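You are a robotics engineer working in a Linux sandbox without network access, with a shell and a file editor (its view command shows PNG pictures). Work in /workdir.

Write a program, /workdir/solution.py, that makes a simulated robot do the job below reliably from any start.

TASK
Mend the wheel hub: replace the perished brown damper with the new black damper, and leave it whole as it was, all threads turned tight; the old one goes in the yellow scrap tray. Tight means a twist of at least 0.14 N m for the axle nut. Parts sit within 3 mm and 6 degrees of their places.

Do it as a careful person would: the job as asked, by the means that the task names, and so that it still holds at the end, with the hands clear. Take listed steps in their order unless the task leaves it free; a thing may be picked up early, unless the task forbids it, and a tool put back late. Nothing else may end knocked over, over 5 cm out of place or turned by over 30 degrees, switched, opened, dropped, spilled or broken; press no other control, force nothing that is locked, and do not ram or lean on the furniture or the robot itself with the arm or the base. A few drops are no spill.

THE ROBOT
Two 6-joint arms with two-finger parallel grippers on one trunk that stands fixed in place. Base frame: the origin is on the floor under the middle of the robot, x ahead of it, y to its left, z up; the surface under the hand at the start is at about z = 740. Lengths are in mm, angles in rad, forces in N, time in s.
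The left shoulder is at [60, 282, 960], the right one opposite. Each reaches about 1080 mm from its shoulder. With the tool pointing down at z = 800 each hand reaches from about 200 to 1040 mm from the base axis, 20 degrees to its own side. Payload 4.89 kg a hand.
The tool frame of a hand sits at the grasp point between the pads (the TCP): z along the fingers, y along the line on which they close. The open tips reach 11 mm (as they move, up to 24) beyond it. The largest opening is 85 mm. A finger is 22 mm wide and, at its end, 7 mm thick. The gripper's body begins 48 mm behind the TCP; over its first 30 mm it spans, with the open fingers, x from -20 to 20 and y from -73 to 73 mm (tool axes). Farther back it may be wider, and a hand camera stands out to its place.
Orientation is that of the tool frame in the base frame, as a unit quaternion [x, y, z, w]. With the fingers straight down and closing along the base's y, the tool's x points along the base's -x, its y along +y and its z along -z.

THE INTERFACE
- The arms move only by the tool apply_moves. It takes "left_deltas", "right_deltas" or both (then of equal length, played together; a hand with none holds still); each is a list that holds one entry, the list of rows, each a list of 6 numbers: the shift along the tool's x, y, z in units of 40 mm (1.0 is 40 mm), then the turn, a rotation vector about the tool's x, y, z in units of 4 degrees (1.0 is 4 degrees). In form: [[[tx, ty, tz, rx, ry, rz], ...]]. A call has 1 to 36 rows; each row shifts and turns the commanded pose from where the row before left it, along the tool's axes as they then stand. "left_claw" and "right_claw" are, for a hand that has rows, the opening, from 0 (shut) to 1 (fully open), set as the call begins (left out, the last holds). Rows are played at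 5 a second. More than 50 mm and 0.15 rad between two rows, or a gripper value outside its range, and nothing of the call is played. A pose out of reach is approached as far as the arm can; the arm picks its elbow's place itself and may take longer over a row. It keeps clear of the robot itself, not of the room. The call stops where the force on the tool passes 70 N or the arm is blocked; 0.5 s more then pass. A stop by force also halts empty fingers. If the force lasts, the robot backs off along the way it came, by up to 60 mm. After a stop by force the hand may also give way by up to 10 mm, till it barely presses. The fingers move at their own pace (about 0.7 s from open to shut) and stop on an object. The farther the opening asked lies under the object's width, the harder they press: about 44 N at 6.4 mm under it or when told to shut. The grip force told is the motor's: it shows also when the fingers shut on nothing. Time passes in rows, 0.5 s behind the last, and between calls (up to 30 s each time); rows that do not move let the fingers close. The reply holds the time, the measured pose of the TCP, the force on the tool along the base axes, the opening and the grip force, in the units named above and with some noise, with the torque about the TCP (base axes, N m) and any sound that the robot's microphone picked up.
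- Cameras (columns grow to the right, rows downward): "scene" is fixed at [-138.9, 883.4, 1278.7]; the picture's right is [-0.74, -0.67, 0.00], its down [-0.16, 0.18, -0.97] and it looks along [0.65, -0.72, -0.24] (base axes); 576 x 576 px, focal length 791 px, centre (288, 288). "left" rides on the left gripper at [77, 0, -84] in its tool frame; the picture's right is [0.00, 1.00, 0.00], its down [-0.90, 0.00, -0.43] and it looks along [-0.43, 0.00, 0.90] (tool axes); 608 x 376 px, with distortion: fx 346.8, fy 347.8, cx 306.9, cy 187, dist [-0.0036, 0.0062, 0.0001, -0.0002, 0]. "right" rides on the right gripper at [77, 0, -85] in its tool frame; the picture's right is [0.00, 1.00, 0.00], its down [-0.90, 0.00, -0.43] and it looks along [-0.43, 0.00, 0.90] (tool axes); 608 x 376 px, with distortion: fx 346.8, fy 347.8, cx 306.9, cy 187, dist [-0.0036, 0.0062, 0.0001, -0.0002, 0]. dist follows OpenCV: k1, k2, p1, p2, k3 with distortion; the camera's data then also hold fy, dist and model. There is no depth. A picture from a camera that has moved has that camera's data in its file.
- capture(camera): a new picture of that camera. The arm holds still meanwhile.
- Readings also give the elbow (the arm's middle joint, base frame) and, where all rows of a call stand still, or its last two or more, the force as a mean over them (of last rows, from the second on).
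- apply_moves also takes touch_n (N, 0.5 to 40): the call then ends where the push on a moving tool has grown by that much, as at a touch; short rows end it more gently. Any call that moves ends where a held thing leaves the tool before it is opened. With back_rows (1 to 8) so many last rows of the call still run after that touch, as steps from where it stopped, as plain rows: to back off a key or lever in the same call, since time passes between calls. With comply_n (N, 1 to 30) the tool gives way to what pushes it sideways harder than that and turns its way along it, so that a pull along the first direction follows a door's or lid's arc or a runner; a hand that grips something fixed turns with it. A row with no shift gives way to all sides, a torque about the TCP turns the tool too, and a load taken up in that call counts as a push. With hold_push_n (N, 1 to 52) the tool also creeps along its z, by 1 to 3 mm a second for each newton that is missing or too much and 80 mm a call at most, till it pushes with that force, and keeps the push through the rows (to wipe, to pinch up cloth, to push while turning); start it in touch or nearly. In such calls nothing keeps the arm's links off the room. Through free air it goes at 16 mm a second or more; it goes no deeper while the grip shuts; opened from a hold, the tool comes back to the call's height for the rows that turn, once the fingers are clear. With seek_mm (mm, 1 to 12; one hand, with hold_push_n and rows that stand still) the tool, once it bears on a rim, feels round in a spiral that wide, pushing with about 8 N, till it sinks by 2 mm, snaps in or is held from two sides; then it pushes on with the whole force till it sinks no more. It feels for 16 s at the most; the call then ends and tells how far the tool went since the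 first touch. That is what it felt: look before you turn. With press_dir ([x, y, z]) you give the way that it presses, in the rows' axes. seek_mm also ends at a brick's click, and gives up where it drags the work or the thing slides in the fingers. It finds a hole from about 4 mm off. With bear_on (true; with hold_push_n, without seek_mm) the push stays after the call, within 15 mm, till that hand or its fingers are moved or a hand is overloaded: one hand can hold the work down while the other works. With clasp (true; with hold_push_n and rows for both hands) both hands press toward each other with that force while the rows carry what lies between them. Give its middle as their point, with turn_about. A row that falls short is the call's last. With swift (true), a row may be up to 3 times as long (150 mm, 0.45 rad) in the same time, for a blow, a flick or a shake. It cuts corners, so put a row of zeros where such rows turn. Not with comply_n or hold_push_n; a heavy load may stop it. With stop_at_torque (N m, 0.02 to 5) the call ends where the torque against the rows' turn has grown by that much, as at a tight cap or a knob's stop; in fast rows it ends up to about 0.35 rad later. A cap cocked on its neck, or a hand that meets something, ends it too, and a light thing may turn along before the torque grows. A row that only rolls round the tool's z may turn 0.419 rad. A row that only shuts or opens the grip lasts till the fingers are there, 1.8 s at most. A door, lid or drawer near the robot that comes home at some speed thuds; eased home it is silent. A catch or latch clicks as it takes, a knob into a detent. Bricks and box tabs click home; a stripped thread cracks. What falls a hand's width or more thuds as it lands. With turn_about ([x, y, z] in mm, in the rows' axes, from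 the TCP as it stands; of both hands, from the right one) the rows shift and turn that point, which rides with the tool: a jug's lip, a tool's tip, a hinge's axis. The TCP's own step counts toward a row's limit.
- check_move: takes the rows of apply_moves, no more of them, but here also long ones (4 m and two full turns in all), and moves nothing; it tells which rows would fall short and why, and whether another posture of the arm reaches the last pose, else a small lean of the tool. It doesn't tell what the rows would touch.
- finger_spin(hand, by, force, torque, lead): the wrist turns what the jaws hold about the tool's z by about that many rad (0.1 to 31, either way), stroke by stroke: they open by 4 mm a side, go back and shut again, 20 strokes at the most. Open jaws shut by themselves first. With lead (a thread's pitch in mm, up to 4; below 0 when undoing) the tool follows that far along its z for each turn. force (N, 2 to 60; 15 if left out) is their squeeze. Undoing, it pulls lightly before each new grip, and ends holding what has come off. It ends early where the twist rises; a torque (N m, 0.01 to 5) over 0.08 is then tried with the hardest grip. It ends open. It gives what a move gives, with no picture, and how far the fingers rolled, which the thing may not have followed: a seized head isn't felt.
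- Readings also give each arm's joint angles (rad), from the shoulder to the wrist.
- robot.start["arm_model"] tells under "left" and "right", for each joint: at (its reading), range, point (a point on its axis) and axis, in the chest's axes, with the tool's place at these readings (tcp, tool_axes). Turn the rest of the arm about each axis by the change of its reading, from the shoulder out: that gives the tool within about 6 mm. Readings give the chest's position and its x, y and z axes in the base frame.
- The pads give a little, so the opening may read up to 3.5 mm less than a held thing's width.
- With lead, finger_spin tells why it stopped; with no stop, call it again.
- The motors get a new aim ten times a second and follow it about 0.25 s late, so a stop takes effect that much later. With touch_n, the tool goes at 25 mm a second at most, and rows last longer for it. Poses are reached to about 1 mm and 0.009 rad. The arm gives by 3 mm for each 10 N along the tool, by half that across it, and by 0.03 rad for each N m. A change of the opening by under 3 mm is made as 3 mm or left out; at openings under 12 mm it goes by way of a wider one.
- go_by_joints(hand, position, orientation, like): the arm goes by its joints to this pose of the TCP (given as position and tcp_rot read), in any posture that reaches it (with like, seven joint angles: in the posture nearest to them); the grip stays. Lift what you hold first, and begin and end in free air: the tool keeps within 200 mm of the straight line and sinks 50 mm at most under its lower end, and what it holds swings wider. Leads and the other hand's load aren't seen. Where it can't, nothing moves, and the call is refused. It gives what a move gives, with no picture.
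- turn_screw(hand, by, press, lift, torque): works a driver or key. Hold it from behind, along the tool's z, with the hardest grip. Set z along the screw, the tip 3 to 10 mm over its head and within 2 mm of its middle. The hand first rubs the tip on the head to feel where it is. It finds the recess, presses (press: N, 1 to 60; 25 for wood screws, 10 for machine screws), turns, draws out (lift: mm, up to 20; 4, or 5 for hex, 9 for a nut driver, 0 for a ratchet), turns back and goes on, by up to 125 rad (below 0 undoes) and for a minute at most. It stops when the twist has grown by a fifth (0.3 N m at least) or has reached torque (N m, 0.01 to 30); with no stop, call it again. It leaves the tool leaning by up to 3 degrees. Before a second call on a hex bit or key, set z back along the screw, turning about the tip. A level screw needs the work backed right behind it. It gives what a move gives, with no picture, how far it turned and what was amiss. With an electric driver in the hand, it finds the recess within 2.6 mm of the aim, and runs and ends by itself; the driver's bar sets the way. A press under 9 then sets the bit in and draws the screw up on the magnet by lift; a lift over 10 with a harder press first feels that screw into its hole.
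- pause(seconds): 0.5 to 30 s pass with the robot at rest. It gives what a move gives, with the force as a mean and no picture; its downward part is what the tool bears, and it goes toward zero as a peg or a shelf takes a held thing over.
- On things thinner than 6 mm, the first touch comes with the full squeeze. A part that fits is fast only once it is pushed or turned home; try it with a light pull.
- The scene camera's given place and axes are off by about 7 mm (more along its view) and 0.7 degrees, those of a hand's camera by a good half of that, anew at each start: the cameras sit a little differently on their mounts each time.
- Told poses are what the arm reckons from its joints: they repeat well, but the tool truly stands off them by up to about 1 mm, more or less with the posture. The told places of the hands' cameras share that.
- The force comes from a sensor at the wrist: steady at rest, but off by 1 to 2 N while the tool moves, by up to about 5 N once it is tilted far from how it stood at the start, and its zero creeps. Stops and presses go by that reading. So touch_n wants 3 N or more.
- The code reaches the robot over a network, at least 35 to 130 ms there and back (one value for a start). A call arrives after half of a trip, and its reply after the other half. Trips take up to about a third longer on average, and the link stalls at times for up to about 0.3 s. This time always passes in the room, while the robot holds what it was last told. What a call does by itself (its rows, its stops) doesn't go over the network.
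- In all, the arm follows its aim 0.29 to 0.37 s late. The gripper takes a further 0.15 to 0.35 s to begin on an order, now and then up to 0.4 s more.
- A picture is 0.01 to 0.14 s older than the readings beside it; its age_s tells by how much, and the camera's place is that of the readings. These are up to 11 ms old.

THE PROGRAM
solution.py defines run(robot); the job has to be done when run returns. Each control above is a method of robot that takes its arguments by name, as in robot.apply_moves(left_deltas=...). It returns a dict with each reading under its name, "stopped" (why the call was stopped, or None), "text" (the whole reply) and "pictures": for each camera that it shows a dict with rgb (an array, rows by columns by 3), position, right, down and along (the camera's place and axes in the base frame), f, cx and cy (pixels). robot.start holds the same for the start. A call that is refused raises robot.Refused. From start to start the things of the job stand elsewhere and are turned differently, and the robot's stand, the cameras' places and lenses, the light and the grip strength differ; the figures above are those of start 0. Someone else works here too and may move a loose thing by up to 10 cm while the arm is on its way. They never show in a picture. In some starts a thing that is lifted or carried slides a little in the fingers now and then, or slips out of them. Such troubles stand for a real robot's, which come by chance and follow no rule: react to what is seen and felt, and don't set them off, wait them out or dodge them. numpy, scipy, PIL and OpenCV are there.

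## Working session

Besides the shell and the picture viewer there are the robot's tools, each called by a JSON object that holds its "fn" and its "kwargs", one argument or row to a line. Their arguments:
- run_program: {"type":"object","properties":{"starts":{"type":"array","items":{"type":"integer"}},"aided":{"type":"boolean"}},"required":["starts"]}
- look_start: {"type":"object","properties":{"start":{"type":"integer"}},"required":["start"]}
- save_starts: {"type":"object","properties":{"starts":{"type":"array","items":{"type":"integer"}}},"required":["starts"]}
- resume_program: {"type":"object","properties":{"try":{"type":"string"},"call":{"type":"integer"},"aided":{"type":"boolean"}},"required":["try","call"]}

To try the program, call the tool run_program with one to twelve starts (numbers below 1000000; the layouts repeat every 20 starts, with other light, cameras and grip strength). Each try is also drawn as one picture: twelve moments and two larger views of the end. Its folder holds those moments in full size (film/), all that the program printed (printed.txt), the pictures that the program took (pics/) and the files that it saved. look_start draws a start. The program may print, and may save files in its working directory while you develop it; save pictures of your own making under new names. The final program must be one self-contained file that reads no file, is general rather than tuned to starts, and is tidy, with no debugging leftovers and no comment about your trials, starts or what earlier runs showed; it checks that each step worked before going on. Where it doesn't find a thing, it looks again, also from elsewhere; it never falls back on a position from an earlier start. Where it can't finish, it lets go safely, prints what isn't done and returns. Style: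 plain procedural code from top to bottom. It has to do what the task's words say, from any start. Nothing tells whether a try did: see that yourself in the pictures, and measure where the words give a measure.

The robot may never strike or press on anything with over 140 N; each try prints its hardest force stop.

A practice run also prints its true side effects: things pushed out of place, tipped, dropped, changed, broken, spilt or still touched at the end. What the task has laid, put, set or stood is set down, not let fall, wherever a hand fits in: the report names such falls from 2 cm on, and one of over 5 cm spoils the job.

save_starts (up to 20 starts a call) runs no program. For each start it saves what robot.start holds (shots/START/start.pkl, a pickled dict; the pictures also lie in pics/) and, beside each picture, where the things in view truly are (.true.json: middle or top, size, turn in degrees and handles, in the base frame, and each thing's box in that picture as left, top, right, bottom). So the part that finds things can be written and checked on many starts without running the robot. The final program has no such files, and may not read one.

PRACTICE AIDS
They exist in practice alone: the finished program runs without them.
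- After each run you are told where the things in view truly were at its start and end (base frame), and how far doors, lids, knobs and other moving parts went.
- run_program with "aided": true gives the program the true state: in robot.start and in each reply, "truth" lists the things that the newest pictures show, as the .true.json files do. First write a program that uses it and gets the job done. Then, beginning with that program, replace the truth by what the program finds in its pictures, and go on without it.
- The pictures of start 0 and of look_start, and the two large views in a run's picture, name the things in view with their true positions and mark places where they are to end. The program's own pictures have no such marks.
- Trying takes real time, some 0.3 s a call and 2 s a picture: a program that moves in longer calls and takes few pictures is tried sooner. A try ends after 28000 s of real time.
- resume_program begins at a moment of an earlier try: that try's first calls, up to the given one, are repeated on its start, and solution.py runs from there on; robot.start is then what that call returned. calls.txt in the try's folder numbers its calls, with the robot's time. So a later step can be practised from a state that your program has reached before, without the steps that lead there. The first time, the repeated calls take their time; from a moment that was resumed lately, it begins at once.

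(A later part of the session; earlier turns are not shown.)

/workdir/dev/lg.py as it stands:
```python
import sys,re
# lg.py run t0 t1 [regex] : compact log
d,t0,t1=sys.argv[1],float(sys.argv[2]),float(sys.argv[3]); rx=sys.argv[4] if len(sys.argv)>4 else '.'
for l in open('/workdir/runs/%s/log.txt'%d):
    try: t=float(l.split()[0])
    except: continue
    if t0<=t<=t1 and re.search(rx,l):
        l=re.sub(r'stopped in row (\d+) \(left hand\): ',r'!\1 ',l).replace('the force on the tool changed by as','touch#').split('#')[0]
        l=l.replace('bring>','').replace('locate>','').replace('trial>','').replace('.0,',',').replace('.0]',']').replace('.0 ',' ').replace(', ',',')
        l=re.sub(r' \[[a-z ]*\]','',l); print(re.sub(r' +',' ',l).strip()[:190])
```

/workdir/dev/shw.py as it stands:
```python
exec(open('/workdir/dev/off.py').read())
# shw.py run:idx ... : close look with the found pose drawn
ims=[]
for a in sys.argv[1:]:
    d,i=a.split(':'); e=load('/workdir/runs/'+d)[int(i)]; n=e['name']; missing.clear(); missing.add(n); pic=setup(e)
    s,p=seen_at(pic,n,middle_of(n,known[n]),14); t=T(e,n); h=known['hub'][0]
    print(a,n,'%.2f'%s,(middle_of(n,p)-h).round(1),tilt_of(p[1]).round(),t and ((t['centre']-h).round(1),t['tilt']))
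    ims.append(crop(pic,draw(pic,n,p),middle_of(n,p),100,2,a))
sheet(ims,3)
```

{"fn": "run_program", "kwargs": {
  "starts": [81,82,83,84,85,86,87,88,89,91,93,97],
  "aided": true
}}

```text
start 81: the program ran to its end; ended at 1340 s after 958 calls; force stops 0; side effects: hub dust cover on the floor; picture: runs/025_start81/film.png
truly, at the start (base frame, mm): black damper middle [309.0, 96.0, 753.0], turned 145.0 degrees; black damper middle [487.0, 243.0, 815.0], turned 90.0 degrees; black damper middle [449.0, 205.0, 815.0], turned -180.0 degrees; sprocket carrier middle [487.0, 205.0, 836.0], turned -90.0 degrees; dust cover middle [487.0, 205.0, 867.0], turned -90.0 degrees; axle spacer middle [487.0, 205.0, 882.0], turned -90.0 degrees; thick washer middle [487.0, 205.0, 893.0], turned -90.0 degrees; axle nut middle [487.0, 205.0, 900.0], turned -90.0 degrees; hub scrap top [515.0, 25.0, 744.0], turned -176.0 degrees; ribbed board middle [347.0, 405.0, 748.0], turned -90.0 degrees; yellow scrap tray middle [515.0, 25.0, 757.0], turned -176.0 degrees; leaflet middle [722.0, 276.0, 873.0], turned -89.0 degrees
truly, at the end (base frame, mm): black damper middle [487.0, 243.0, 815.0], turned 90.0 degrees; black damper middle [449.0, 205.0, 815.0], turned 180.0 degrees; sprocket carrier middle [487.0, 206.0, 836.0], turned -90.0 degrees; axle spacer middle [487.0, 205.0, 870.0], turned -137.0 degrees; thick washer middle [509.0, 364.0, 742.0], turned -90.0 degrees; axle nut middle [445.0, 371.0, 745.0], turned 30.0 degrees; perished brown damper middle [514.0, 46.0, 757.0], turned 96.0 degrees; hub scrap top [515.0, 25.0, 744.0], turned -176.0 degrees; leaflet middle [722.0, 276.0, 873.0], turned -89.0 degrees; yellow scrap tray middle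 [515.0, 25.0, 757.0], turned -176.0 degrees; ribbed board middle [347.0, 405.0, 748.0], turned -90.0 degrees; green roller middle [437.0, -370.0, 758.0], turned -90.0 degrees
Stopped: the spacer does not get to the hub. Not done: fit the spacer, fit the washer, fit the nut, tighten the nut.
t 1339.9 267 DROP old [0, -45, 141]; 431 DROP new [-184, -106, 73]; 571 DROP cov [22, 142, 210]; 638 DROP cov [0, 1, 210]; 864 DROP spa [1, 1, 211]; 1156 DROP spa [-171, 24, 101]

start 82: the program ran to its end; ended at 1276 s after 713 calls; force stops 1, the hardest at 70 N; side effects: hub damper on the floor; picture: runs/025_start82/film.png
truly, at the start (base frame, mm): black damper middle [287.0, 210.0, 753.0], turned 114.0 degrees; sprocket carrier middle [437.0, 305.0, 836.0], turned -90.0 degrees; dust cover middle [437.0, 305.0, 867.0], turned -90.0 degrees; axle spacer middle [437.0, 305.0, 882.0], turned -90.0 degrees; thick washer middle [437.0, 305.0, 893.0], turned -90.0 degrees; axle nut middle [437.0, 305.0, 900.0], turned -90.0 degrees; hub scrap top [459.0, 136.0, 744.0], turned -92.0 degrees; ribbed board middle [297.0, 505.0, 748.0], turned -90.0 degrees; yellow scrap tray middle [459.0, 136.0, 757.0], turned -92.0 degrees; leaflet middle [671.0, 336.0, 873.0], turned -90.0 degrees; green roller middle [452.0, -200.0, 758.0], turned -90.0 degrees; green roller middle [387.0, -200.0, 758.0], turned -90.0 degrees; roller board middle [387.0, -235.0, 746.0], turned -90.0 degrees
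truly, at the end (base frame, mm): black damper middle [475.0, 305.0, 815.0], turned 0.0 degrees; black damper middle [437.0, 343.0, 815.0], turned 90.0 degrees; black damper middle [399.0, 305.0, 815.0], turned 180.0 degrees; sprocket carrier middle [426.0, 617.0, 765.0], turned -91.0 degrees; dust cover middle [472.0, 532.0, 746.0], turned -91.0 degrees; axle spacer middle [392.0, 525.0, 749.0], turned -93.0 degrees; thick washer middle [459.0, 464.0, 742.0], turned -92.0 degrees; axle nut middle [392.0, 469.0, 745.0], turned -30.0 degrees; perished brown damper middle [460.0, 134.0, 757.0], turned 178.0 degrees; hub scrap top [459.0, 136.0, 744.0], turned -92.0 degrees; steel plate middle [356.0, 925.0, 758.0], turned -75.0 degrees; webbed pressure plate middle [508.0, 925.0, 760.0], turned -70.0 degrees; steel plate board middle [432.0, 995.0, 748.0], turned -90.0 degrees; ribbed board middle [297.0, 505.0, 748.0], turned -90.0 degrees; ramp plate middle [449.0, -635.0, 764.0], turned -65.0 degrees; steel plate middle [356.0, 1065.0, 758.0], turned -85.0 degrees
Stopped: the new damper was not found. Not done: fit the new damper, fit the carrier, fit the cover, fit the spacer, fit the washer, fit the nut, tighten the nut.
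t 1276.2 146 DROP nut [-13, 49, 212]; 272 SLIP carrier [ -1.   0. 235.] T[437.0, 305.0] z811.0 y-90 t0; 364 DROP new [-153, -88, 141]; 477 SLIP new damper [-183.   31.  204.] T[288.0, 204.0] z737.0 y-70 t85; 528 SLIP new damper [-177.  -47.  208.] T[181.0, 237.0] z736.0 y161 t10

start 83: the program ran to its end; ended at 1489 s after 813 calls; force stops 0; side effects: none; picture: runs/025_start83/film.png
truly, at the start (base frame, mm): black damper middle [373.0, 115.0, 753.0], turned 30.0 degrees; sprocket carrier middle [537.0, 255.0, 836.0], turned -90.0 degrees; dust cover middle [537.0, 255.0, 867.0], turned -90.0 degrees; axle spacer middle [537.0, 255.0, 882.0], turned -90.0 degrees; thick washer middle [537.0, 255.0, 893.0], turned -90.0 degrees; axle nut middle [537.0, 255.0, 900.0], turned -90.0 degrees; hub scrap top [577.0, 5.0, 744.0], turned -90.0 degrees; ribbed board middle [397.0, 455.0, 748.0], turned -90.0 degrees; yellow scrap tray middle [577.0, 5.0, 757.0], turned -90.0 degrees
truly, at the end (base frame, mm): black damper middle [300.0, 145.0, 752.0], turned 22.0 degrees; black damper middle [575.0, 255.0, 817.0], turned 0.0 degrees; black damper middle [537.0, 293.0, 815.0], turned 90.0 degrees; black damper middle [499.0, 255.0, 815.0], turned -180.0 degrees; sprocket carrier middle [524.0, 570.0, 765.0], turned -90.0 degrees; dust cover middle [571.0, 484.0, 746.0], turned -99.0 degrees; axle spacer middle [493.0, 477.0, 749.0], turned -90.0 degrees; thick washer middle [558.0, 417.0, 742.0], turned -90.0 degrees; axle nut middle [494.0, 420.0, 745.0], turned 150.0 degrees; perished brown damper middle [576.0, 6.0, 757.0], turned 180.0 degrees; hub scrap top [577.0, 5.0, 744.0], turned -90.0 degrees; steel plate middle [456.0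, 875.0, 758.0], turned -75.0 degrees; webbed pressure plate middle [608.0, 875.0, 760.0], turned -70.0 degrees; steel plate board middle [532.0, 945.0, 748.0], turned -90.0 degrees; ribbed board middle [397.0, 455.0, 748.0], turned -90.0 degrees; white slide middle [402.0, -635.0, 757.0], turned 0.0 degrees
Stopped: the new damper was not found. Not done: fit the new damper, fit the carrier, fit the cover, fit the spacer, fit the washer, fit the nut, tighten the nut.
t 1489.2 329 DROP new [-188, -78, 90]

start 84: the program ran to its end; ended at 404 s after 293 calls; force stops 0; side effects: hub scrap tipped; hub scrap was pushed out of place; hub damper old was dropped, not set down; hub scrap was dropped, not set down; picture: runs/025_start84/film.png
truly, at the start (base frame, mm): black damper middle [544.0, -48.0, 753.0], turned -31.0 degrees; sprocket carrier middle [687.0, 105.0, 836.0], turned -90.0 degrees; dust cover middle [687.0, 105.0, 867.0], turned -90.0 degrees; axle spacer middle [687.0, 105.0, 882.0], turned -90.0 degrees; thick washer middle [687.0, 105.0, 893.0], turned -90.0 degrees; axle nut middle [687.0, 105.0, 900.0], turned -90.0 degrees; hub scrap top [727.0, -145.0, 744.0], turned -90.0 degrees; ribbed board middle [547.0, 305.0, 748.0], turned -90.0 degrees; yellow scrap tray middle [727.0, -145.0, 757.0], turned -90.0 degrees
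truly, at the end (base frame, mm): black damper middle [544.0, -48.0, 753.0], turned -31.0 degrees; black damper middle [725.0, 105.0, 815.0], turned 0.0 degrees; black damper middle [687.0, 143.0, 815.0], turned 90.0 degrees; black damper middle [649.0, 105.0, 815.0], turned -180.0 degrees; sprocket carrier middle [732.0, 424.0, 765.0], turned -90.0 degrees; dust cover middle [712.0, 336.0, 746.0], turned -34.0 degrees; axle spacer middle [662.0, 371.0, 749.0], turned 92.0 degrees; thick washer middle [711.0, 286.0, 742.0], turned 92.0 degrees; axle nut middle [643.0, 269.0, 745.0], turned 30.0 degrees; perished brown damper middle [606.0, 634.0, 752.0], turned -74.0 degrees; hub scrap top [823.0, 526.0, 805.0], turned 150.0 degrees; yellow scrap tray middle [836.0, 529.0, 805.0], turned 150.0 degrees; steel plate board middle [682.0, 795.0, 748.0], turned -90.0 degrees; ribbed board middle [547.0, 305.0, 748.0], turned -90.0 degrees; green roller middle [572.0, -470.0, 758.0], turned -90.0 degrees
Stopped: the tray was not found. Not done: put the old damper in the tray, fit the new damper, fit the carrier, fit the cover, fit the spacer, fit the washer, fit the nut, tighten the nut.
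t 403.5 161 DROP was [23, 161, 207]; 190 DROP spa [-22, 111, 213]; 222 DROP cov [33, 237, 209]; 289 DROP old [30, -249, 141]; 320 DROP old [14, -286, 143]; 401 SLIP  [ -9. 450. 259.] T-

start 85: the program ran to its end; ended at 773 s after 506 calls; force stops 0; side effects: none; picture: runs/025_start85/film.png
truly, at the start (base frame, mm): black damper middle [611.0, -160.0, 753.0], turned 63.0 degrees; sprocket carrier middle [687.0, 105.0, 836.0], turned -90.0 degrees; dust cover middle [687.0, 105.0, 867.0], turned -90.0 degrees; axle spacer middle [687.0, 105.0, 882.0], turned -90.0 degrees; thick washer middle [687.0, 105.0, 893.0], turned -90.0 degrees; axle nut middle [687.0, 105.0, 900.0], turned -90.0 degrees; hub scrap top [606.0, -54.0, 744.0], turned 1.0 degrees; ribbed board middle [547.0, 305.0, 748.0], turned -90.0 degrees; yellow scrap tray middle [606.0, -54.0, 757.0], turned 1.0 degrees; leaflet middle [928.0, 217.0, 873.0], turned -88.0 degrees
truly, at the end (base frame, mm): sprocket carrier middle [687.0, 104.0, 836.0], turned -90.0 degrees; dust cover middle [687.0, 106.0, 867.0], turned -91.0 degrees; axle spacer middle [687.0, 105.0, 882.0], turned -164.0 degrees; thick washer middle [687.0, 105.0, 893.0], turned -90.0 degrees; axle nut middle [687.0, 105.0, 900.0], turned 72.0 degrees; perished brown damper middle [606.0, -51.0, 757.0], turned 91.0 degrees; hub scrap top [606.0, -54.0, 744.0], turned 1.0 degrees; leaflet middle [928.0, 217.0, 873.0], turned -88.0 degrees; yellow scrap tray middle [606.0, -54.0, 757.0], turned 1.0 degrees; ribbed board middle [547.0, 305.0, 748.0], turned -90.0 degrees; green roller middle [572.0, -470.0, 758.0], turned -90.0 degrees
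The hub is mended and its nut is tight.
t 773.3 142 DROP nut [-40, 144, 212]; 384 SLIP carrier [ -9. 319. 136.] T[676.0, 425.0] z740.0 y-90 t0; 469 DROP spa [-22, 112, 213]; 563 DROP spa [-171, 30, 120]; twist 0.27

start 86: the program ran to its end; ended at 1298 s after 772 calls; force stops 0; side effects: none; picture: runs/025_start86/film.png
truly, at the start (base frame, mm): black damper middle [574.0, -162.0, 753.0], turned -153.0 degrees; sprocket carrier middle [637.0, 55.0, 836.0], turned -90.0 degrees; dust cover middle [637.0, 55.0, 867.0], turned -90.0 degrees; axle spacer middle [637.0, 55.0, 882.0], turned -90.0 degrees; thick washer middle [637.0, 55.0, 893.0], turned -90.0 degrees; axle nut middle [637.0, 55.0, 900.0], turned -90.0 degrees; hub scrap top [452.0, -49.0, 744.0], turned -86.0 degrees; yellow scrap tray middle [452.0, -49.0, 757.0], turned -86.0 degrees; ribbed board middle [497.0, 255.0, 748.0], turned -90.0 degrees
truly, at the end (base frame, mm): sprocket carrier middle [637.0, 56.0, 836.0], turned -90.0 degrees; dust cover middle [637.0, 55.0, 867.0], turned -91.0 degrees; axle spacer middle [637.0, 56.0, 882.0], turned -91.0 degrees; thick washer middle [637.0, 55.0, 893.0], turned -90.0 degrees; axle nut middle [637.0, 55.0, 900.0], turned 57.0 degrees; perished brown damper middle [451.0, -48.0, 757.0], turned -176.0 degrees; hub scrap top [452.0, -49.0, 744.0], turned -86.0 degrees; leaflet middle [872.0, 164.0, 873.0], turned -91.0 degrees; yellow scrap tray middle [452.0, -49.0, 757.0], turned -86.0 degrees; ribbed board middle [497.0, 255.0, 748.0], turned -90.0 degrees; green roller middle [522.0, -520.0, 758.0], turned -90.0 degrees; green roller middle [522.0, -450.0, 758.0], turned -90.0 degrees
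The hub is mended and its nut is tight.
t 1297.8 161 DROP was [21, 160, 209]; 300 DROP new [-69, -221, 90]; 328 DROP new [-94, -233, 142]; 1117 DROP spa [-1, 0, 212]; twist 0.26

start 87: the program ran to its end; ended at 1547 s after 861 calls; force stops 0; side effects: hub damper on the floor; picture: runs/025_start87/film.png
truly, at the start (base frame, mm): black damper middle [449.0, -12.0, 753.0], turned -59.0 degrees; sprocket carrier middle [637.0, 155.0, 836.0], turned -90.0 degrees; dust cover middle [637.0, 155.0, 867.0], turned -90.0 degrees; axle spacer middle [637.0, 155.0, 882.0], turned -90.0 degrees; thick washer middle [637.0, 155.0, 893.0], turned -90.0 degrees; axle nut middle [637.0, 155.0, 900.0], turned -90.0 degrees; hub scrap top [677.0, -95.0, 744.0], turned -90.0 degrees; leaflet middle [857.0, 259.0, 873.0], turned -83.0 degrees; ribbed board middle [497.0, 355.0, 748.0], turned -90.0 degrees; yellow scrap tray middle [677.0, -95.0, 757.0], turned -90.0 degrees; green roller middle [522.0, -350.0, 758.0], turned -90.0 degrees; green roller middle [587.0, -350.0, 758.0], turned -90.0 degrees; green roller middle [652.0, -350.0, 758.0], turned -90.0 degrees; roller board middle [587.0, -385.0, 746.0], turned -90.0 degrees
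truly, at the end (base frame, mm): black damper middle [675.0, 155.0, 815.0], turned 0.0 degrees; black damper middle [637.0, 193.0, 815.0], turned 90.0 degrees; black damper middle [599.0, 155.0, 815.0], turned -180.0 degrees; sprocket carrier middle [627.0, 471.0, 765.0], turned -90.0 degrees; dust cover middle [672.0, 385.0, 746.0], turned -91.0 degrees; axle spacer middle [620.0, 375.0, 749.0], turned -111.0 degrees; thick washer middle [660.0, 314.0, 742.0], turned -90.0 degrees; axle nut middle [590.0, 318.0, 745.0], turned -30.0 degrees; perished brown damper middle [674.0, -96.0, 757.0], turned -179.0 degrees; hub scrap top [677.0, -95.0, 744.0], turned -90.0 degrees; steel plate middle [556.0, 775.0, 758.0], turned -75.0 degrees; webbed pressure plate middle [708.0, 775.0, 760.0], turned -70.0 degrees; steel plate board middle [632.0, 845.0, 748.0], turned -90.0 degrees; ribbed board middle [497.0, 355.0, 748.0], turned -90.0 degrees; steel plate middle [556.0, 915.0, 758.0], turned -85.0 degrees; steel plate middle [708.0, 915.0, 758.0], turned -65.0 degrees
Stopped: the new damper was not found. Not done: fit the new damper, fit the carrier, fit the cover, fit the spacer, fit the washer, fit the nut, tighten the nut.
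t 1547.3 140 DROP nut [0, 1, 212]; 222 DROP spa [-22, 111, 212]; 340 DROP new [-183, -174, 124]

start 88: the program ran to its end; ended at 822 s after 511 calls; force stops 0; side effects: none; picture: runs/025_start88/film.png
truly, at the start (base frame, mm): black damper middle [307.0, -97.0, 753.0], turned 128.0 degrees; sprocket carrier middle [437.0, 205.0, 836.0], turned -90.0 degrees; dust cover middle [437.0, 205.0, 867.0], turned -90.0 degrees; axle spacer middle [437.0, 205.0, 882.0], turned -90.0 degrees; thick washer middle [437.0, 205.0, 893.0], turned -90.0 degrees; axle nut middle [437.0, 205.0, 900.0], turned -90.0 degrees; hub scrap top [436.0, 1.0, 744.0], turned -10.0 degrees; leaflet middle [662.0, 325.0, 873.0], turned -91.0 degrees; yellow scrap tray middle [436.0, 1.0, 757.0], turned -10.0 degrees; green roller middle [452.0, -300.0, 758.0], turned -90.0 degrees; green roller middle [387.0, -300.0, 758.0], turned -90.0 degrees; ribbed board middle [297.0, 405.0, 748.0], turned -90.0 degrees; green roller middle [452.0, -370.0, 758.0], turned -90.0 degrees; roller board middle [387.0, -335.0, 746.0], turned -90.0 degrees; green roller middle [322.0, -300.0, 758.0], turned -90.0 degrees
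truly, at the end (base frame, mm): black damper middle [307.0, -97.0, 753.0], turned 128.0 degrees; sprocket carrier middle [437.0, 205.0, 836.0], turned -90.0 degrees; dust cover middle [437.0, 205.0, 867.0], turned -90.0 degrees; thick washer middle [437.0, 205.0, 893.0], turned -90.0 degrees; axle nut middle [559.0, 461.0, 750.0], turned 76.0 degrees; hub scrap top [436.0, 1.0, 744.0], turned -10.0 degrees; steel plate middle [356.0, 825.0, 758.0], turned -75.0 degrees; webbed pressure plate middle [508.0, 825.0, 760.0], turned -70.0 degrees; steel plate board middle [432.0, 895.0, 748.0], turned -90.0 degrees; ribbed board middle [297.0, 405.0, 748.0], turned -90.0 degrees; leaflet middle [686.0, -535.0, 873.0], turned -90.0 degrees; steel plate middle [356.0, 965.0, 758.0], turned -85.0 degrees; steel plate middle [508.0, 965.0, 758.0], turned -65.0 degrees; green roller middle [452.0, -370.0, 758.0], turned -90.0 degrees; green roller middle [387.0, -370.0, 758.0], turned -90.0 degrees
Stopped: the nut was not found. Not done: take off the nut, take off the washer, take off the spacer, take off the cover, take off the carrier, find the old damper, put the old damper in the tray, fit the new damper, fit the carrier, fit the cover, fit the spacer, fit the washer, fit the nut, tighten the nut.
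t 822.2 140 DROP nut [-25, 93, 212]

start 89: the program ran to its end; ended at 1297 s after 726 calls; force stops 0; side effects: hub damper on the floor; picture: runs/025_start89/film.png
truly, at the start (base frame, mm): black damper middle [591.0, -185.0, 753.0], turned 173.0 degrees; black damper middle [787.0, 43.0, 815.0], turned 90.0 degrees; sprocket carrier middle [787.0, 5.0, 836.0], turned -90.0 degrees; dust cover middle [787.0, 5.0, 867.0], turned -90.0 degrees; axle spacer middle [787.0, 5.0, 882.0], turned -90.0 degrees; thick washer middle [787.0, 5.0, 893.0], turned -90.0 degrees; axle nut middle [787.0, 5.0, 900.0], turned -90.0 degrees; hub scrap top [795.0, -181.0, 744.0], turned 44.0 degrees; ribbed board middle [647.0, 205.0, 748.0], turned -90.0 degrees; green roller middle [672.0, -500.0, 758.0], turned -90.0 degrees; green roller middle [737.0, -500.0, 758.0], turned -90.0 degrees
truly, at the end (base frame, mm): black damper middle [825.0, 5.0, 815.0], turned 0.0 degrees; black damper middle [787.0, 43.0, 815.0], turned 90.0 degrees; black damper middle [749.0, 5.0, 815.0], turned 180.0 degrees; sprocket carrier middle [777.0, 319.0, 765.0], turned -90.0 degrees; dust cover middle [821.0, 232.0, 746.0], turned -90.0 degrees; axle spacer middle [743.0, 227.0, 749.0], turned -90.0 degrees; thick washer middle [809.0, 164.0, 742.0], turned -89.0 degrees; axle nut middle [742.0, 170.0, 745.0], turned 30.0 degrees; perished brown damper middle [796.0, -185.0, 756.0], turned 42.0 degrees; steel plate middle [706.0, 625.0, 758.0], turned -75.0 degrees; webbed pressure plate middle [858.0, 625.0, 760.0], turned -70.0 degrees; steel plate board middle [782.0, 695.0, 748.0], turned -90.0 degrees; ribbed board middle [647.0, 205.0, 748.0], turned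 -90.0 degrees; steel plate middle [706.0, 766.0, 758.0], turned -85.0 degrees; steel plate middle [858.0, 766.0, 758.0], turned -65.0 degrees
Stopped: the new damper was not found. Not done: fit the new damper, fit the carrier, fit the cover, fit the spacer, fit the washer, fit the nut, tighten the nut.
t 1296.6 275 DROP old [-4, -140, 140]; 404 DROP new [-204, -189, 56]; 429 DROP new [-218, -188, 141]

start 91: the program ran to its end; ended at 1321 s after 860 calls; force stops 0; side effects: none; picture: runs/025_start91/film.png
truly, at the start (base frame, mm): black damper middle [520.0, 183.0, 753.0], turned -145.0 degrees; sprocket carrier middle [487.0, 305.0, 836.0], turned -90.0 degrees; dust cover middle [487.0, 305.0, 867.0], turned -90.0 degrees; axle spacer middle [487.0, 305.0, 882.0], turned -90.0 degrees; thick washer middle [487.0, 305.0, 893.0], turned -90.0 degrees; axle nut middle [487.0, 305.0, 900.0], turned -90.0 degrees; hub scrap top [394.0, 51.0, 744.0], turned 170.0 degrees; ribbed board middle [347.0, 505.0, 748.0], turned -90.0 degrees; yellow scrap tray middle [394.0, 51.0, 757.0], turned 170.0 degrees
truly, at the end (base frame, mm): sprocket carrier middle [486.0, 305.0, 836.0], turned -90.0 degrees; dust cover middle [487.0, 305.0, 867.0], turned -45.0 degrees; axle spacer middle [487.0, 305.0, 882.0], turned -91.0 degrees; thick washer middle [487.0, 305.0, 893.0], turned -90.0 degrees; axle nut middle [487.0, 305.0, 900.0], turned -136.0 degrees; perished brown damper middle [428.0, 80.0, 756.0], turned -128.0 degrees; hub scrap top [403.0, 59.0, 744.0], turned 171.0 degrees; leaflet middle [704.0, 359.0, 873.0], turned -93.0 degrees; ribbed board middle [347.0, 505.0, 748.0], turned -90.0 degrees; yellow scrap tray middle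 [403.0, 59.0, 757.0], turned 171.0 degrees; white slide middle [352.0, -585.0, 757.0], turned 0.0 degrees; ramp plate middle [499.0, -635.0, 764.0], turned -65.0 degrees; white slide middle [352.0, -635.0, 757.0], turned 0.0 degrees
The hub is mended and its nut is tight.
t 1321.2 143 DROP nut [-40, 145, 211]; 274 DROP old [-72, -210, 142]; 598 DROP new [-167, 20, 224]; 734 DROP cov [36, 226, 211]; 760 DROP cov [13, 86, 210]; 995 DROP spa [-11, 55, 212]; 1069 DROP nut [-15, 55, 212]; twist 0.27

start 93: the program ran to its end; ended at 1321 s after 868 calls; force stops 0; side effects: hub damper on the floor; picture: runs/025_start93/film.png
truly, at the start (base frame, mm): black damper middle [280.0, 213.0, 753.0], turned -27.0 degrees; sprocket carrier middle [437.0, 255.0, 836.0], turned -90.0 degrees; dust cover middle [437.0, 255.0, 867.0], turned -90.0 degrees; axle spacer middle [437.0, 255.0, 882.0], turned -90.0 degrees; thick washer middle [437.0, 255.0, 893.0], turned -90.0 degrees; axle nut middle [437.0, 255.0, 900.0], turned -90.0 degrees; hub scrap top [305.0, -16.0, 744.0], turned 63.0 degrees; leaflet middle [681.0, 398.0, 873.0], turned -89.0 degrees; ribbed board middle [297.0, 455.0, 748.0], turned -90.0 degrees; yellow scrap tray middle [305.0, -16.0, 757.0], turned 63.0 degrees
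truly, at the end (base frame, mm): black damper middle [475.0, 255.0, 815.0], turned 0.0 degrees; black damper middle [437.0, 293.0, 815.0], turned 90.0 degrees; black damper middle [399.0, 255.0, 815.0], turned -180.0 degrees; sprocket carrier middle [428.0, 572.0, 765.0], turned -90.0 degrees; dust cover middle [472.0, 484.0, 746.0], turned -90.0 degrees; axle spacer middle [393.0, 478.0, 749.0], turned -90.0 degrees; thick washer middle [459.0, 416.0, 742.0], turned -90.0 degrees; axle nut middle [392.0, 421.0, 745.0], turned 150.0 degrees; perished brown damper middle [301.0, -17.0, 757.0], turned 147.0 degrees; hub scrap top [305.0, -16.0, 744.0], turned 63.0 degrees; leaflet middle [681.0, 398.0, 873.0], turned -89.0 degrees; yellow scrap tray middle [305.0, -16.0, 757.0], turned 63.0 degrees; ribbed board middle [297.0, 459.0, 748.0], turned -90.0 degrees; leaflet middle [686.0, -485.0, 873.0], turned -90.0 degrees
Stopped: the new damper does not get to the hub. Not done: fit the new damper, fit the carrier, fit the cover, fit the spacer, fit the washer, fit the nut, tighten the nut.
t 1321.2 213 DROP cov [0, 0, 178]; 319 DROP new [-149, -46, 141]

start 97: the program ran to its end; ended at 1239 s after 764 calls; force stops 0; side effects: none; picture: runs/025_start97/film.png
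truly, at the start (base frame, mm): black damper middle [495.0, 110.0, 753.0], turned -118.0 degrees; sprocket carrier middle [487.0, 305.0, 836.0], turned -90.0 degrees; dust cover middle [487.0, 305.0, 867.0], turned -90.0 degrees; axle spacer middle [487.0, 305.0, 882.0], turned -90.0 degrees; thick washer middle [487.0, 305.0, 893.0], turned -90.0 degrees; axle nut middle [487.0, 305.0, 900.0], turned -90.0 degrees; hub scrap top [324.0, 211.0, 744.0], turned 9.0 degrees; yellow scrap tray middle [324.0, 211.0, 757.0], turned 9.0 degrees; ribbed board middle [347.0, 505.0, 748.0], turned -90.0 degrees; green roller middle [437.0, -200.0, 758.0], turned -90.0 degrees; green roller middle [502.0, -200.0, 758.0], turned -90.0 degrees
truly, at the end (base frame, mm): sprocket carrier middle [487.0, 305.0, 836.0], turned -90.0 degrees; dust cover middle [487.0, 305.0, 867.0], turned -95.0 degrees; axle spacer middle [488.0, 305.0, 882.0], turned -62.0 degrees; thick washer middle [487.0, 305.0, 893.0], turned -136.0 degrees; axle nut middle [487.0, 305.0, 900.0], turned -62.0 degrees; perished brown damper middle [324.0, 205.0, 757.0], turned 96.0 degrees; hub scrap top [326.0, 207.0, 744.0], turned 6.0 degrees; leaflet middle [694.0, 435.0, 873.0], turned -90.0 degrees; yellow scrap tray middle [326.0, 207.0, 757.0], turned 6.0 degrees; ribbed board middle [347.0, 505.0, 748.0], turned -90.0 degrees; white slide middle [352.0, -585.0, 757.0], turned 0.0 degrees; ramp plate middle [499.0, -635.0, 764.0], turned -65.0 degrees; white slide middle [352.0, -635.0, 757.0], turned 0.0 degrees
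The hub is mended and its nut is tight.
t 1238.9 149 DROP nut [-29, 106, 212]; 234 DROP cov [46, 225, 211]; 332 DROP new [4, -203, 141]; 818 DROP new [-170, 19, 188]; 910 DROP cov [47, 226, 154]; 960 DROP spa [-44, 221, 175]; 985 DROP spa [-45, 219, 157]; 1038 DROP was [7, 53, 209]; twist 0.26
```

```bash
cd /workdir/dev; python3 tk.py 025_start82 364 560 1200; python3 tk.py 025_start83 329 600 900; python3 tk.py 025_start86 328 950 2200; python3 tk.py 025_start87 340 700 900; python3 tk.py 025_start93 319 700 1500
```

```text
== 025_start82 
383#41 see 0.70 -189,-56,740 t0{-189,-55 z740 t0}; 
396#43 see 0.70 -188,-56,740 t0; grip -176,-48,777 y33 w49.6{-188,-56 z740 t0}; drop -166,29,844 y-0 w62.3{-217,30 z740 t90}; 
432#44 see 0.00 -185,15,740 t0; 
455#48 see 0.50 -229,29,751 t90; grip -211,28,763 y-1 w48.1{-217,28 z740 t90}; SLIP -182,30,943{-149,-99 z737 t85}; 
500#51 see 0.52 -183,-116,751 t90{-185,-127 z740 t90}; grip -184,-129,762 y81 w48.1{-183,-128 z740 t90}; SLIP -176,-47,947{-256,-66 z736 t10}
== 025_start83 
345#39 see 0.25 -225,-102,751 t90{-237,-110 z740 t90}; per 0.32 -224,-103,753 t82; 
371#44 see 0.28 0,-43,802 t0; per 0.37 4,-35,802 t18; 
383#46 see 0.28 -2,-43,802 t0; per 0.35 -2,-40,801 t6; 
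404#49 see 0.27 0,-43,802 t0; per 0.37 4,-35,802 t19; aim> -3,-48,842 y86 w62.4!; grip -3,-48,843 y86 w0.0; grip -3,-48,843 y86 w61.6; 
417#50 see 0.28 -2,-43,802 t0; per 0.35 -2,-40,801 t6; 
486#63 see 0.29 0,-42,802 t0; per 0.39 4,-34,802 t19; aim> -2,-48,842 y-94 w62.4!; grip -3,-48,843 y-94 w0.0; grip -3,-48,843 y-94 w61.6; 
574#77 see 0.28 71,0,844 t180; per 0.32 72,0,853 t178; 
592#80 see 0.00 58,-31,748 t0
== 025_start86 
344#40 see 0.55 -96,-122,766 t180{-96,-124 z740 t180}; per 0.58 -96,-122,766 t177; 
356#42 see 0.55 -97,-122,740 t0; per 0.56 -102,-122,745 t8; grip -97,-123,781 y-17 w23.1{-96,-123 z740 t180}; drop -170,29,781 y0 w35.6{-168,28 z740 t180}; 
389#43 see 0.58 -169,30,766 t180; grip -169,28,767 y90 w49.7; drop -170,44,760 y90 w62.4{-170,28 z740 t90}; 
434#44 see 0.48 -170,16,751 t90; grip -170,32,764 y-90 w48.4{-170,28 z741 t90}; drop -170,44,761 y90 w61.9{-170,28 z740 t180}; 
485#45 see 0.67 -171,29,766 t180; grip -171,31,767 y-90 w49.7{-171,28 z740 t180}; drop -170,43,760 y90 w62.4{-171,29 z740 t90}; 
535#46 see 0.47 -171,17,751 t90; grip -171,33,764 y-88 w48.4{-171,28 z740 t90}; drop -169,40,761 y90 w61.9{-169,24 z740 t180}; 
585#47 see 0.68 -169,25,766 t180; grip -169,27,767 y-90 w49.7; drop -169,44,760 y90 w62.4{-168,29 z740 t90}; 
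635#48 see 0.49 -168,17,751 t90; grip -168,34,764 y-90 w48.1; drop -168,42,761 y90 w62.9{-168,26 z740 t180}; 
687#49 see 0.64 -169,27,766 t180; grip -169,29,767 y-90 w49.7; drop -170,43,760 y90 w62.4{-170,28 z740 t90}; 
738#50 see 0.50 -170,17,751 t90; grip -170,33,764 y-88 w48.1; drop -169,41,761 y90 w61.6{-169,24 z740 t180}; 
788#51 see 0.68 -169,26,766 t180; grip -169,27,767 y-90 w49.7; drop -169,44,760 y90 w62.4{-169,29 z740 t90}; 
840#52 see 0.49 -170,17,751 t90; grip -170,33,764 y-90 w48.1{-170,28 z740 t90}; drop -169,41,761 y90 w61.6{-169,24 z740 t180}; 
890#53 see 0.68 -169,26,766 t180; grip -169,28,766 y-90 w0.0{-142,79 z740 t180}; grip -169,28,766 y-90 w61.9; 
923#54 see 0.00 -183,12,740 t0; 
943#57 see 0.68 -143,80,766 t180
== 025_start87 
375#44 see 0.29 0,-43,802 t0{232,-296 z0 t90}; per 0.38 4,-35,802 t19; 
388#46 see 0.27 -2,-43,802 t0; per 0.39 -1,-34,800 t16; grip -2,-48,841 y90 w0.0; grip -2,-48,841 y90 w62.3; 
402#47 see 0.34 19,-32,829 t90; per 0.35 19,-32,832 t88; grip 3,-37,845 y67 w0.0; grip 3,-37,845 y67 w38.0; 
479#59 see 0.06 70,-43,829 t90; 
487#61 see 0.35 36,-31,847 t90; per 0.48 38,-29,850 t89; grip 57,-47,866 y-53 w0.0; grip 57,-47,866 y-53 w35.0; 
503#62 see 0.29 40,-36,847 t90; per 0.34 41,-37,863 t91; grip 52,-43,866 y31 w0.0; grip 52,-43,866 y31 w38.0; 
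577#74 see 0.00 58,-28,748 t0; 
586#76 see 0.00 55,-40,748 t0; 
601#79 see 0.00 57,-34,748 t0; 
651#92 see 0.31 -19,-29,837 t90; per 0.35 -17,-36,852 t90; grip -3,-36,853 y106 w0.0; grip -3,-36,853 y106 w38.0
== 025_start93 
339#37 see 0.66 -117,-110,766 t180{-118,-111 z740 t180}; 
356#39 see 0.66 -117,-110,766 t180; grip -120,-102,770 y115 w0.0{-156,-76 z740 t180}; grip -120,-102,770 y115 w61.9; 
367#40 see 0.05 -125,-111,759 t90; 
388#43 see 0.66 -156,-74,766 t180; grip -154,-76,767 y121 w49.6{-156,-75 z740 t180}; drop -170,15,760 y-90 w62.4{-171,31 z740 t90}; 
441#44 see 0.45 -170,46,751 t90; grip -170,28,763 y-90 w48.4{-171,32 z740 t90}; drop -168,29,939 y-90 w60.8{-161,189 z749 t90}; 
501#45 see 0.00 -182,8,740 t0; 
522#48 see 0.23 -160,181,766 t180; per 0.25 -160,180,765 t177; 
574#59 see 0.36 -151,203,759 t90; per 0.54 -151,204,766 t94; aim> -153,210,796 y7 w35.6!; 
590#60 see 0.49 -149,195,751 t90; per 0.51 -150,201,766 t91; aim> -157,175,773 y-79 w38.4!{-161,193 z749 t90}; 
619#61 see 0.41 -150,206,759 t90; per 0.55 -150,201,777 t92; grip -166,211,791 y100 w25.5{-162,193 z749 t90}; drop -169,38,824 y4 w38.1{-154,-1 z740 t180}; 
667#62 see 0.09 -184,14,751 t90; 
689#65 see 0.61 -153,0,766 t180
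```

```bash
cd /workdir/dev; python3 lg.py 025_start82 403 428 | cut -c1-230 | tail -9; python3 lg.py 025_start93 455 497 | cut -c1-260 | tail -9;  python3 shw.py 025_start86:44 025_start86:42 025_start83:39 025_start82:43 025_start93:44 025_start82:48
```

```text
409.8 put_down>carry>move>move p[272.8 332.9 969.6] y0 w49.6 g29 F[0.4,-0.6,-0.3] Mz0.00 T[268,334] z925 y0 t20
411.4 put_down>carry>move>move p[271.8 332.9 845.7] y-0 w49.6 g29 F[0.7,-0.4,-0.1] Mz0.00 T[267,333] z801 y-1 t20 left hand out of reach,approached as far as the arm can: row 4 (row 4: the a
419.4 put_down>lower>shift p[271.5 332.9 844.5] y-0 w49.6 g29 F[0.8,0,-0.1] Mz0.01 T[266,333] z800 y-1 t19
422.2 put_down>lower>shift p[271.5 332.9 844.5] y-0 w49.6 g29 F[0.6,0.1,-0.1] Mz0.01 T[266,333] z800 y-1 t19
423.5 put_down>let_go>grip p[271.6 332.9 844.5] y-0 w62.3 g0 F[0.9,-0.1,0.2] Mz0.01 T[220,334] z740 y69 t90
424.7 put_down>let_go>shift p[271.2 332.7 884.5] y-0 w62.3 g0 F[0.1,0.4,-0.6] Mz0.01 T[220,334] z740 y17 t90
424.7 CHECK look_closely>best_grip><genexpr>>can_reach hort: row 1 (row 1: the arm would meet the robot's body; short by 66
426.1 look_closely>hover>travel>rise>shift p[272.4 333.1 960.2] y-0 w62.3 g0 F[0.2,0.5,-0.5] Mz0.00 T[220,334] z740 y17 t90
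427.5 look_closely>hover>travel>move>move p[303.6 332.5 959.5] y-0 w62.3 g0 F[0.9,1.1,-0.4] Mz0.09 T[220,334] z740 y17 t90
487.8 put_down>lower>shift p[267.9 286.5 940.3] y-90 w47.3 g23 F[0.6,-1.4,-1] Mz-0.02 T[268,276] z913 y-90 t152
491.5 put_down>lower>shift p[267.9 286.5 940.3] y-90 w47.3 g23 F[0.7,-1.6,-1.1] Mz-0.01 T[268,276] z913 y-90 t152
492.8 put_down>let_go>grip p[268.7 286. 939.9] y-90 w60.8 g0 F[5,-3.1,-1.8] Mz-0.04 T[276,446] z749 y101 t90 heard: thud
493.9 put_down>let_go>shift p[267.6 286.1 981. ] y-90 w61.9 g0 F[1.1,-0.8,-0.9] Mz-0.04 T[276,446] z749 y101 t90
493.9 CHECK look_closely>best_grip><genexpr>>can_reach hort: row 1,2,3,4,5,6,7 (row 1: the arm would meet the robot's
493.9 CHECK look_closely>best_grip><genexpr>>can_reach hort: row 2 (row 2: the arm would meet the robot's body; short by 58
493.9 CHECK look_closely>best_grip><genexpr>>can_reach hort: row 7,8 (row 7: the arm would meet the robot's body; short by
493.9 CHECK look_closely>best_grip><genexpr>>can_reach hort: row 9 (row 9: the arm would meet the robot's body; short by 22
496 look_closely>hover>travel>move>move p[267.5 240.7 960.2] y-90 w61.6 g0 F[0.1,1,0.8] Mz0.02 T[276,446] z749 y101 t90
025_start86:44 new damper 0.48 [-170.8   29.9   11.8] 90.0 (array([-170.7,   29. ,   12. ]), 90)
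025_start86:42 new damper 0.55 [ -97.2 -122.8   13. ] 0.0 (array([ -96.7, -124. ,   13. ]), 180)
025_start83:39 new damper 0.25 [-236.4 -109.9   11.8] 90.0 (array([-237.7, -110.5,   12. ]), 90)
025_start82:43 new damper 0.70 [-188.5  -56.4   13. ] 0.0 (array([-189.6,  -55.1,   13. ]), 0)
025_start93:44 new damper 0.45 [-170.9   33.5   11.8] 90.0 (array([-171.2,   31.7,   12. ]), 90)
025_start82:48 new damper 0.50 [-216.5   29.1   11.8] 90.0 (array([-217.6,   30.9,   12. ]), 90)
```

View /tmp/m.png

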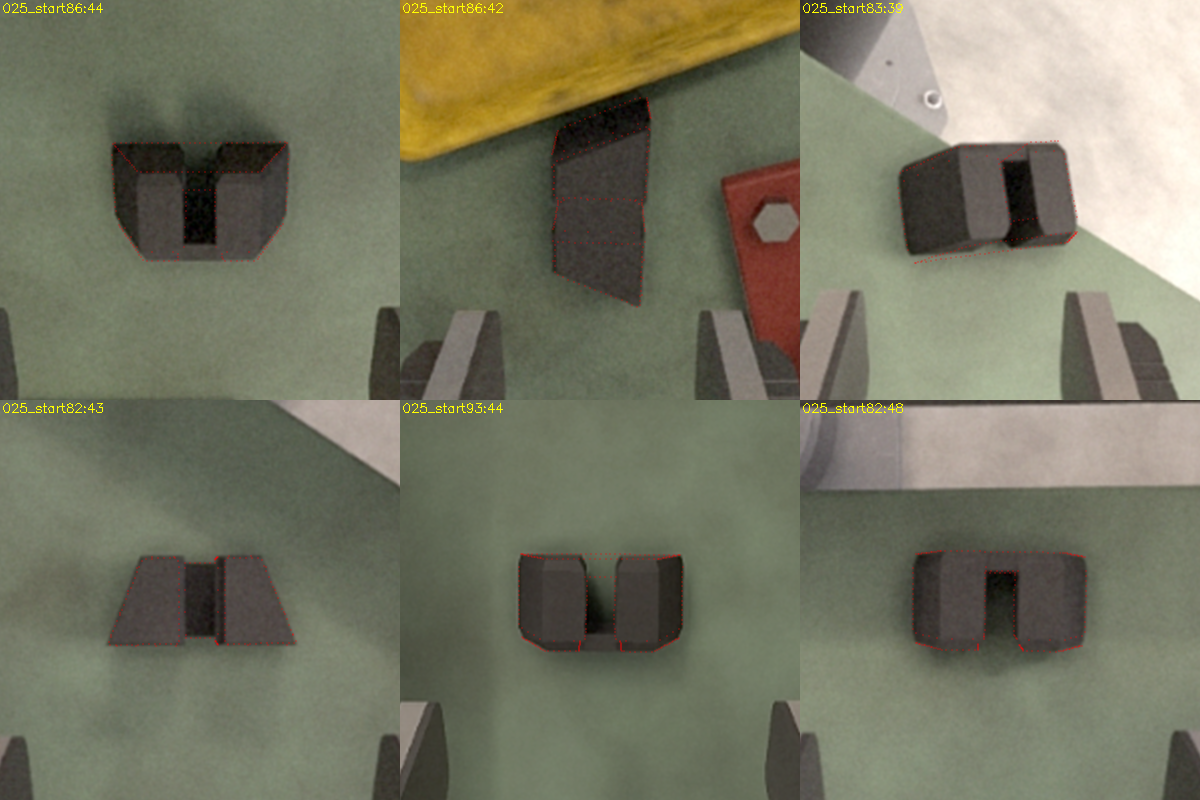

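```bash
cd /workdir/dev; python3 lg.py 025_start93 441 488 | cut -c1-175; python3 lg.py 025_start86 434 484 | cut -c1-140
```

```text
441.1 look_closely>hover>travel>move>move p[267.5 265.2 843.4] y-90 w62.4 g0 F[0.2,0.6,1.1] Mz0.03 T[266,288] z740 y82 t90
441.1 PIC 44 look_closely new damper
441.1 seen_at new damper 0.45 [266.4 302.8 751.8] y-90.2 t90 T[266,288] z740 y82 t90 (0.9s)
441.1 seen_at cover 0.19 [266.3 286.2 740. ] y-0 t0 T[472,484] z740 y-90 t0 (0.0s)
441.1 CHECK best_grip><genexpr>>can_reach hort: row 3,4,5,6,7,8 (row 3: the arm would meet the robot's bo
441.1 CHECK best_grip><genexpr>>can_reach hort: row 3,4,5,6,7,8,9 (row 3: the arm would meet the robot's
443.6 take>hover>travel>rise>shift p[266.3 265.1 959.6] y-90 w62.4 g0 F[-0.2,0.7,0.5] Mz-0.02 T[266,288] z740 y82 t90
444.9 take>hover>travel>move>move p[266.6 240.2 960.3] y-90 w62.4 g0 F[-0.4,1.6,1.6] Mz-0.04 T[266,288] z740 y82 t90
451.3 take>hover>travel>move>move p[265.8 240.1 817.4] y-90 w62.4 g0 F[0,1.7,1.7] Mz0.01 T[266,288] z740 y82 t90
454.8 take>aim>move>move p[266.7 285.1 763.8] y-90 w62.4 g0 F[0,1.1,2.2] Mz0.00 T[266,288] z740 y82 t90
456.8 take>grip p[266.7 285.2 763.8] y-90 w48.4 g26 F[-0.5,1.3,2.2] Mz-0.04 T[266,289] z740 y-75 t90
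456.8 CHECK put_down>can_reach hort: row 2,3 (row 2: the arm would meet the robot's body; short by
456.8 CHECK put_down>can_reach hort: row 4,5,6,7,8,9 (row 4: the arm would meet the robot's bo
456.8 CHECK put_down>can_reach hort: row 2,3,4 (row 2: the arm would meet the robot's body; short
456.8 CHECK put_down>can_reach hort: row 4,5,6,7,8 (row 4: the arm would meet the robot's body;
456.8 CHECK put_down>can_reach hort: row 3,4,5,6 (row 3: the arm would meet the robot's body; sh
458.3 put_down>carry>move>move p[266. 258.9 794.4] y-90 w48.4 g25 F[-0.1,1.1,1] Mz-0.01 T[266,263] z770 y-76 t90
460.6 put_down>carry>move>move p[266.6 259.8 943.8] y-90 w47.3 g23 F[0.1,1.9,1.3] Mz-0.01 T[267,263] z918 y-78 t90
463.1 put_down>carry>move>move p[268.1 286.4 943.6] y-90 w47.3 g23 F[1.2,-1.4,-0.9] Mz-0.04 T[268,276] z916 y-90 t152 left hand out of reach,approached as far as the arm can: 
464 put_down>carry>move>move p[268. 286.4 943.5] y-90 w47.3 g22 F[0.9,-1.3,-1] Mz-0.04 T[268,276] z916 y-90 t152 left hand out of reach,approached as far as the arm can: row 1
471.9 put_down>lower>shift p[267.9 286.5 940.3] y-90 w47.3 g22 F[0.9,-1.7,-1.3] Mz-0.03 T[268,276] z913 y-90 t152
479.9 put_down>lower>shift p[267.9 286.5 940.3] y-90 w47.3 g23 F[0.5,-1.9,-1.1] Mz-0.01 T[268,276] z913 y-90 t152
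487.8 put_down>lower>shift p[267.9 286.5 940.3] y-90 w47.3 g23 F[0.6,-1.4,-1] Mz-0.02 T[268,276] z913 y-90 t152
434.3 look_closely>hover>travel>move>move p[466.7 77.4 848.2] y90 w62.4 g0 F[0.1,-0.1,0.4] Mz0.01 T[466,85] z740 y-82 t90
434.3 PIC 44 look_closely new damper
434.3 seen_at new damper 0.48 [466. 72.9 751.8] y90 t90 T[466,85] z740 y-82 t90 (1.1s)
434.3 seen_at cover 0.20 [466.1 88.5 740. ] y0.5 t0 T[672,283] z740 y-91 t0 (0.0s)
436.8 take>hover>travel>rise>shift p[466.1 77.3 960.3] y90 w62.4 g0 F[0.4,0.4,0.3] Mz0.00 T[466,85] z740 y-82 t90
442.9 take>hover>travel>move>move p[466.9 129.6 960. ] y-90 w62.4 g0 F[0.8,-0.4,0.6] Mz-0.06 T[466,85] z740 y-82 t90
449 take>hover>travel>move>move p[465. 128.7 821.2] y-90 w62.4 g0 F[1.3,-0.4,0.9] Mz-0.10 T[466,85] z740 y-82 t90
452.5 take>aim>move>move p[465.8 89.9 763.8] y-90 w62.4 g0 F[1,-0.1,1.5] Mz-0.07 T[466,85] z740 y-82 t90
453.4 take>aim>move>move p[466.3 88.8 763.9] y-90 w62.4 g0 F[1.3,-0.3,0.9] Mz-0.09 T[466,85] z740 y-82 t90
455.2 take>grip p[466. 89. 764.9] y-90 w48.4 g25 F[0.9,-0.2,0.5] Mz-0.06 T[466,85] z741 y172 t90
456.5 put_down>carry>move>move p[466.5 111.6 797.5] y-90 w48.4 g25 F[1,0,0.1] Mz-0.07 T[467,108] z774 y172 t90
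458.8 put_down>carry>move>move p[464.5 112.4 941.7] y-90 w48.4 g25 F[1.1,-0.2,-0.2] Mz-0.09 T[465,108] z918 y168 t90
466.2 put_down>carry>move>move p[467.5 98.4 942.5] y89 w48.4 g25 F[1.3,-0.5,0.4] Mz-0.14 T[467,86] z925 y-90 t179
467.7 put_down>carry>move>move p[466.2 99.8 801.2] y90 w48.4 g25 F[1.1,-0.1,1.1] Mz-0.10 T[466,88] z784 y-90 t180
474.4 put_down>lower>shift p[465.9 100.6 761.1] y90 w48.4 g24 F[1.5,-0.9,1] Mz-0.15 T[466,89] z744 y-90 t180 !31 touch
475.6 put_down>let_go>grip p[465.9 100.5 761.1] y90 w61.9 g0 F[0.9,-0.7,0.5] Mz-0.08 T[466,85] z740 y-90 t180
476.7 put_down>let_go>shift p[466.1 100.7 801.2] y90 w61.9 g0 F[1.4,-0.4,0.5] Mz-0.16 T[466,85] z740 y-90 t180
478.2 look_closely>hover>travel>rise>shift p[465.9 101.5 960. ] y90 w61.9 g0 F[1,-0.7,0.5] Mz-0.11 T[466,85] z740 y-90 t180
480.2 look_closely>hover>travel>move>move p[466.4 79.3 960. ] y90 w61.9 g0 F[0.5,-0.1,0.3] Mz0.00 T[466,85] z740 y-90 t180
```

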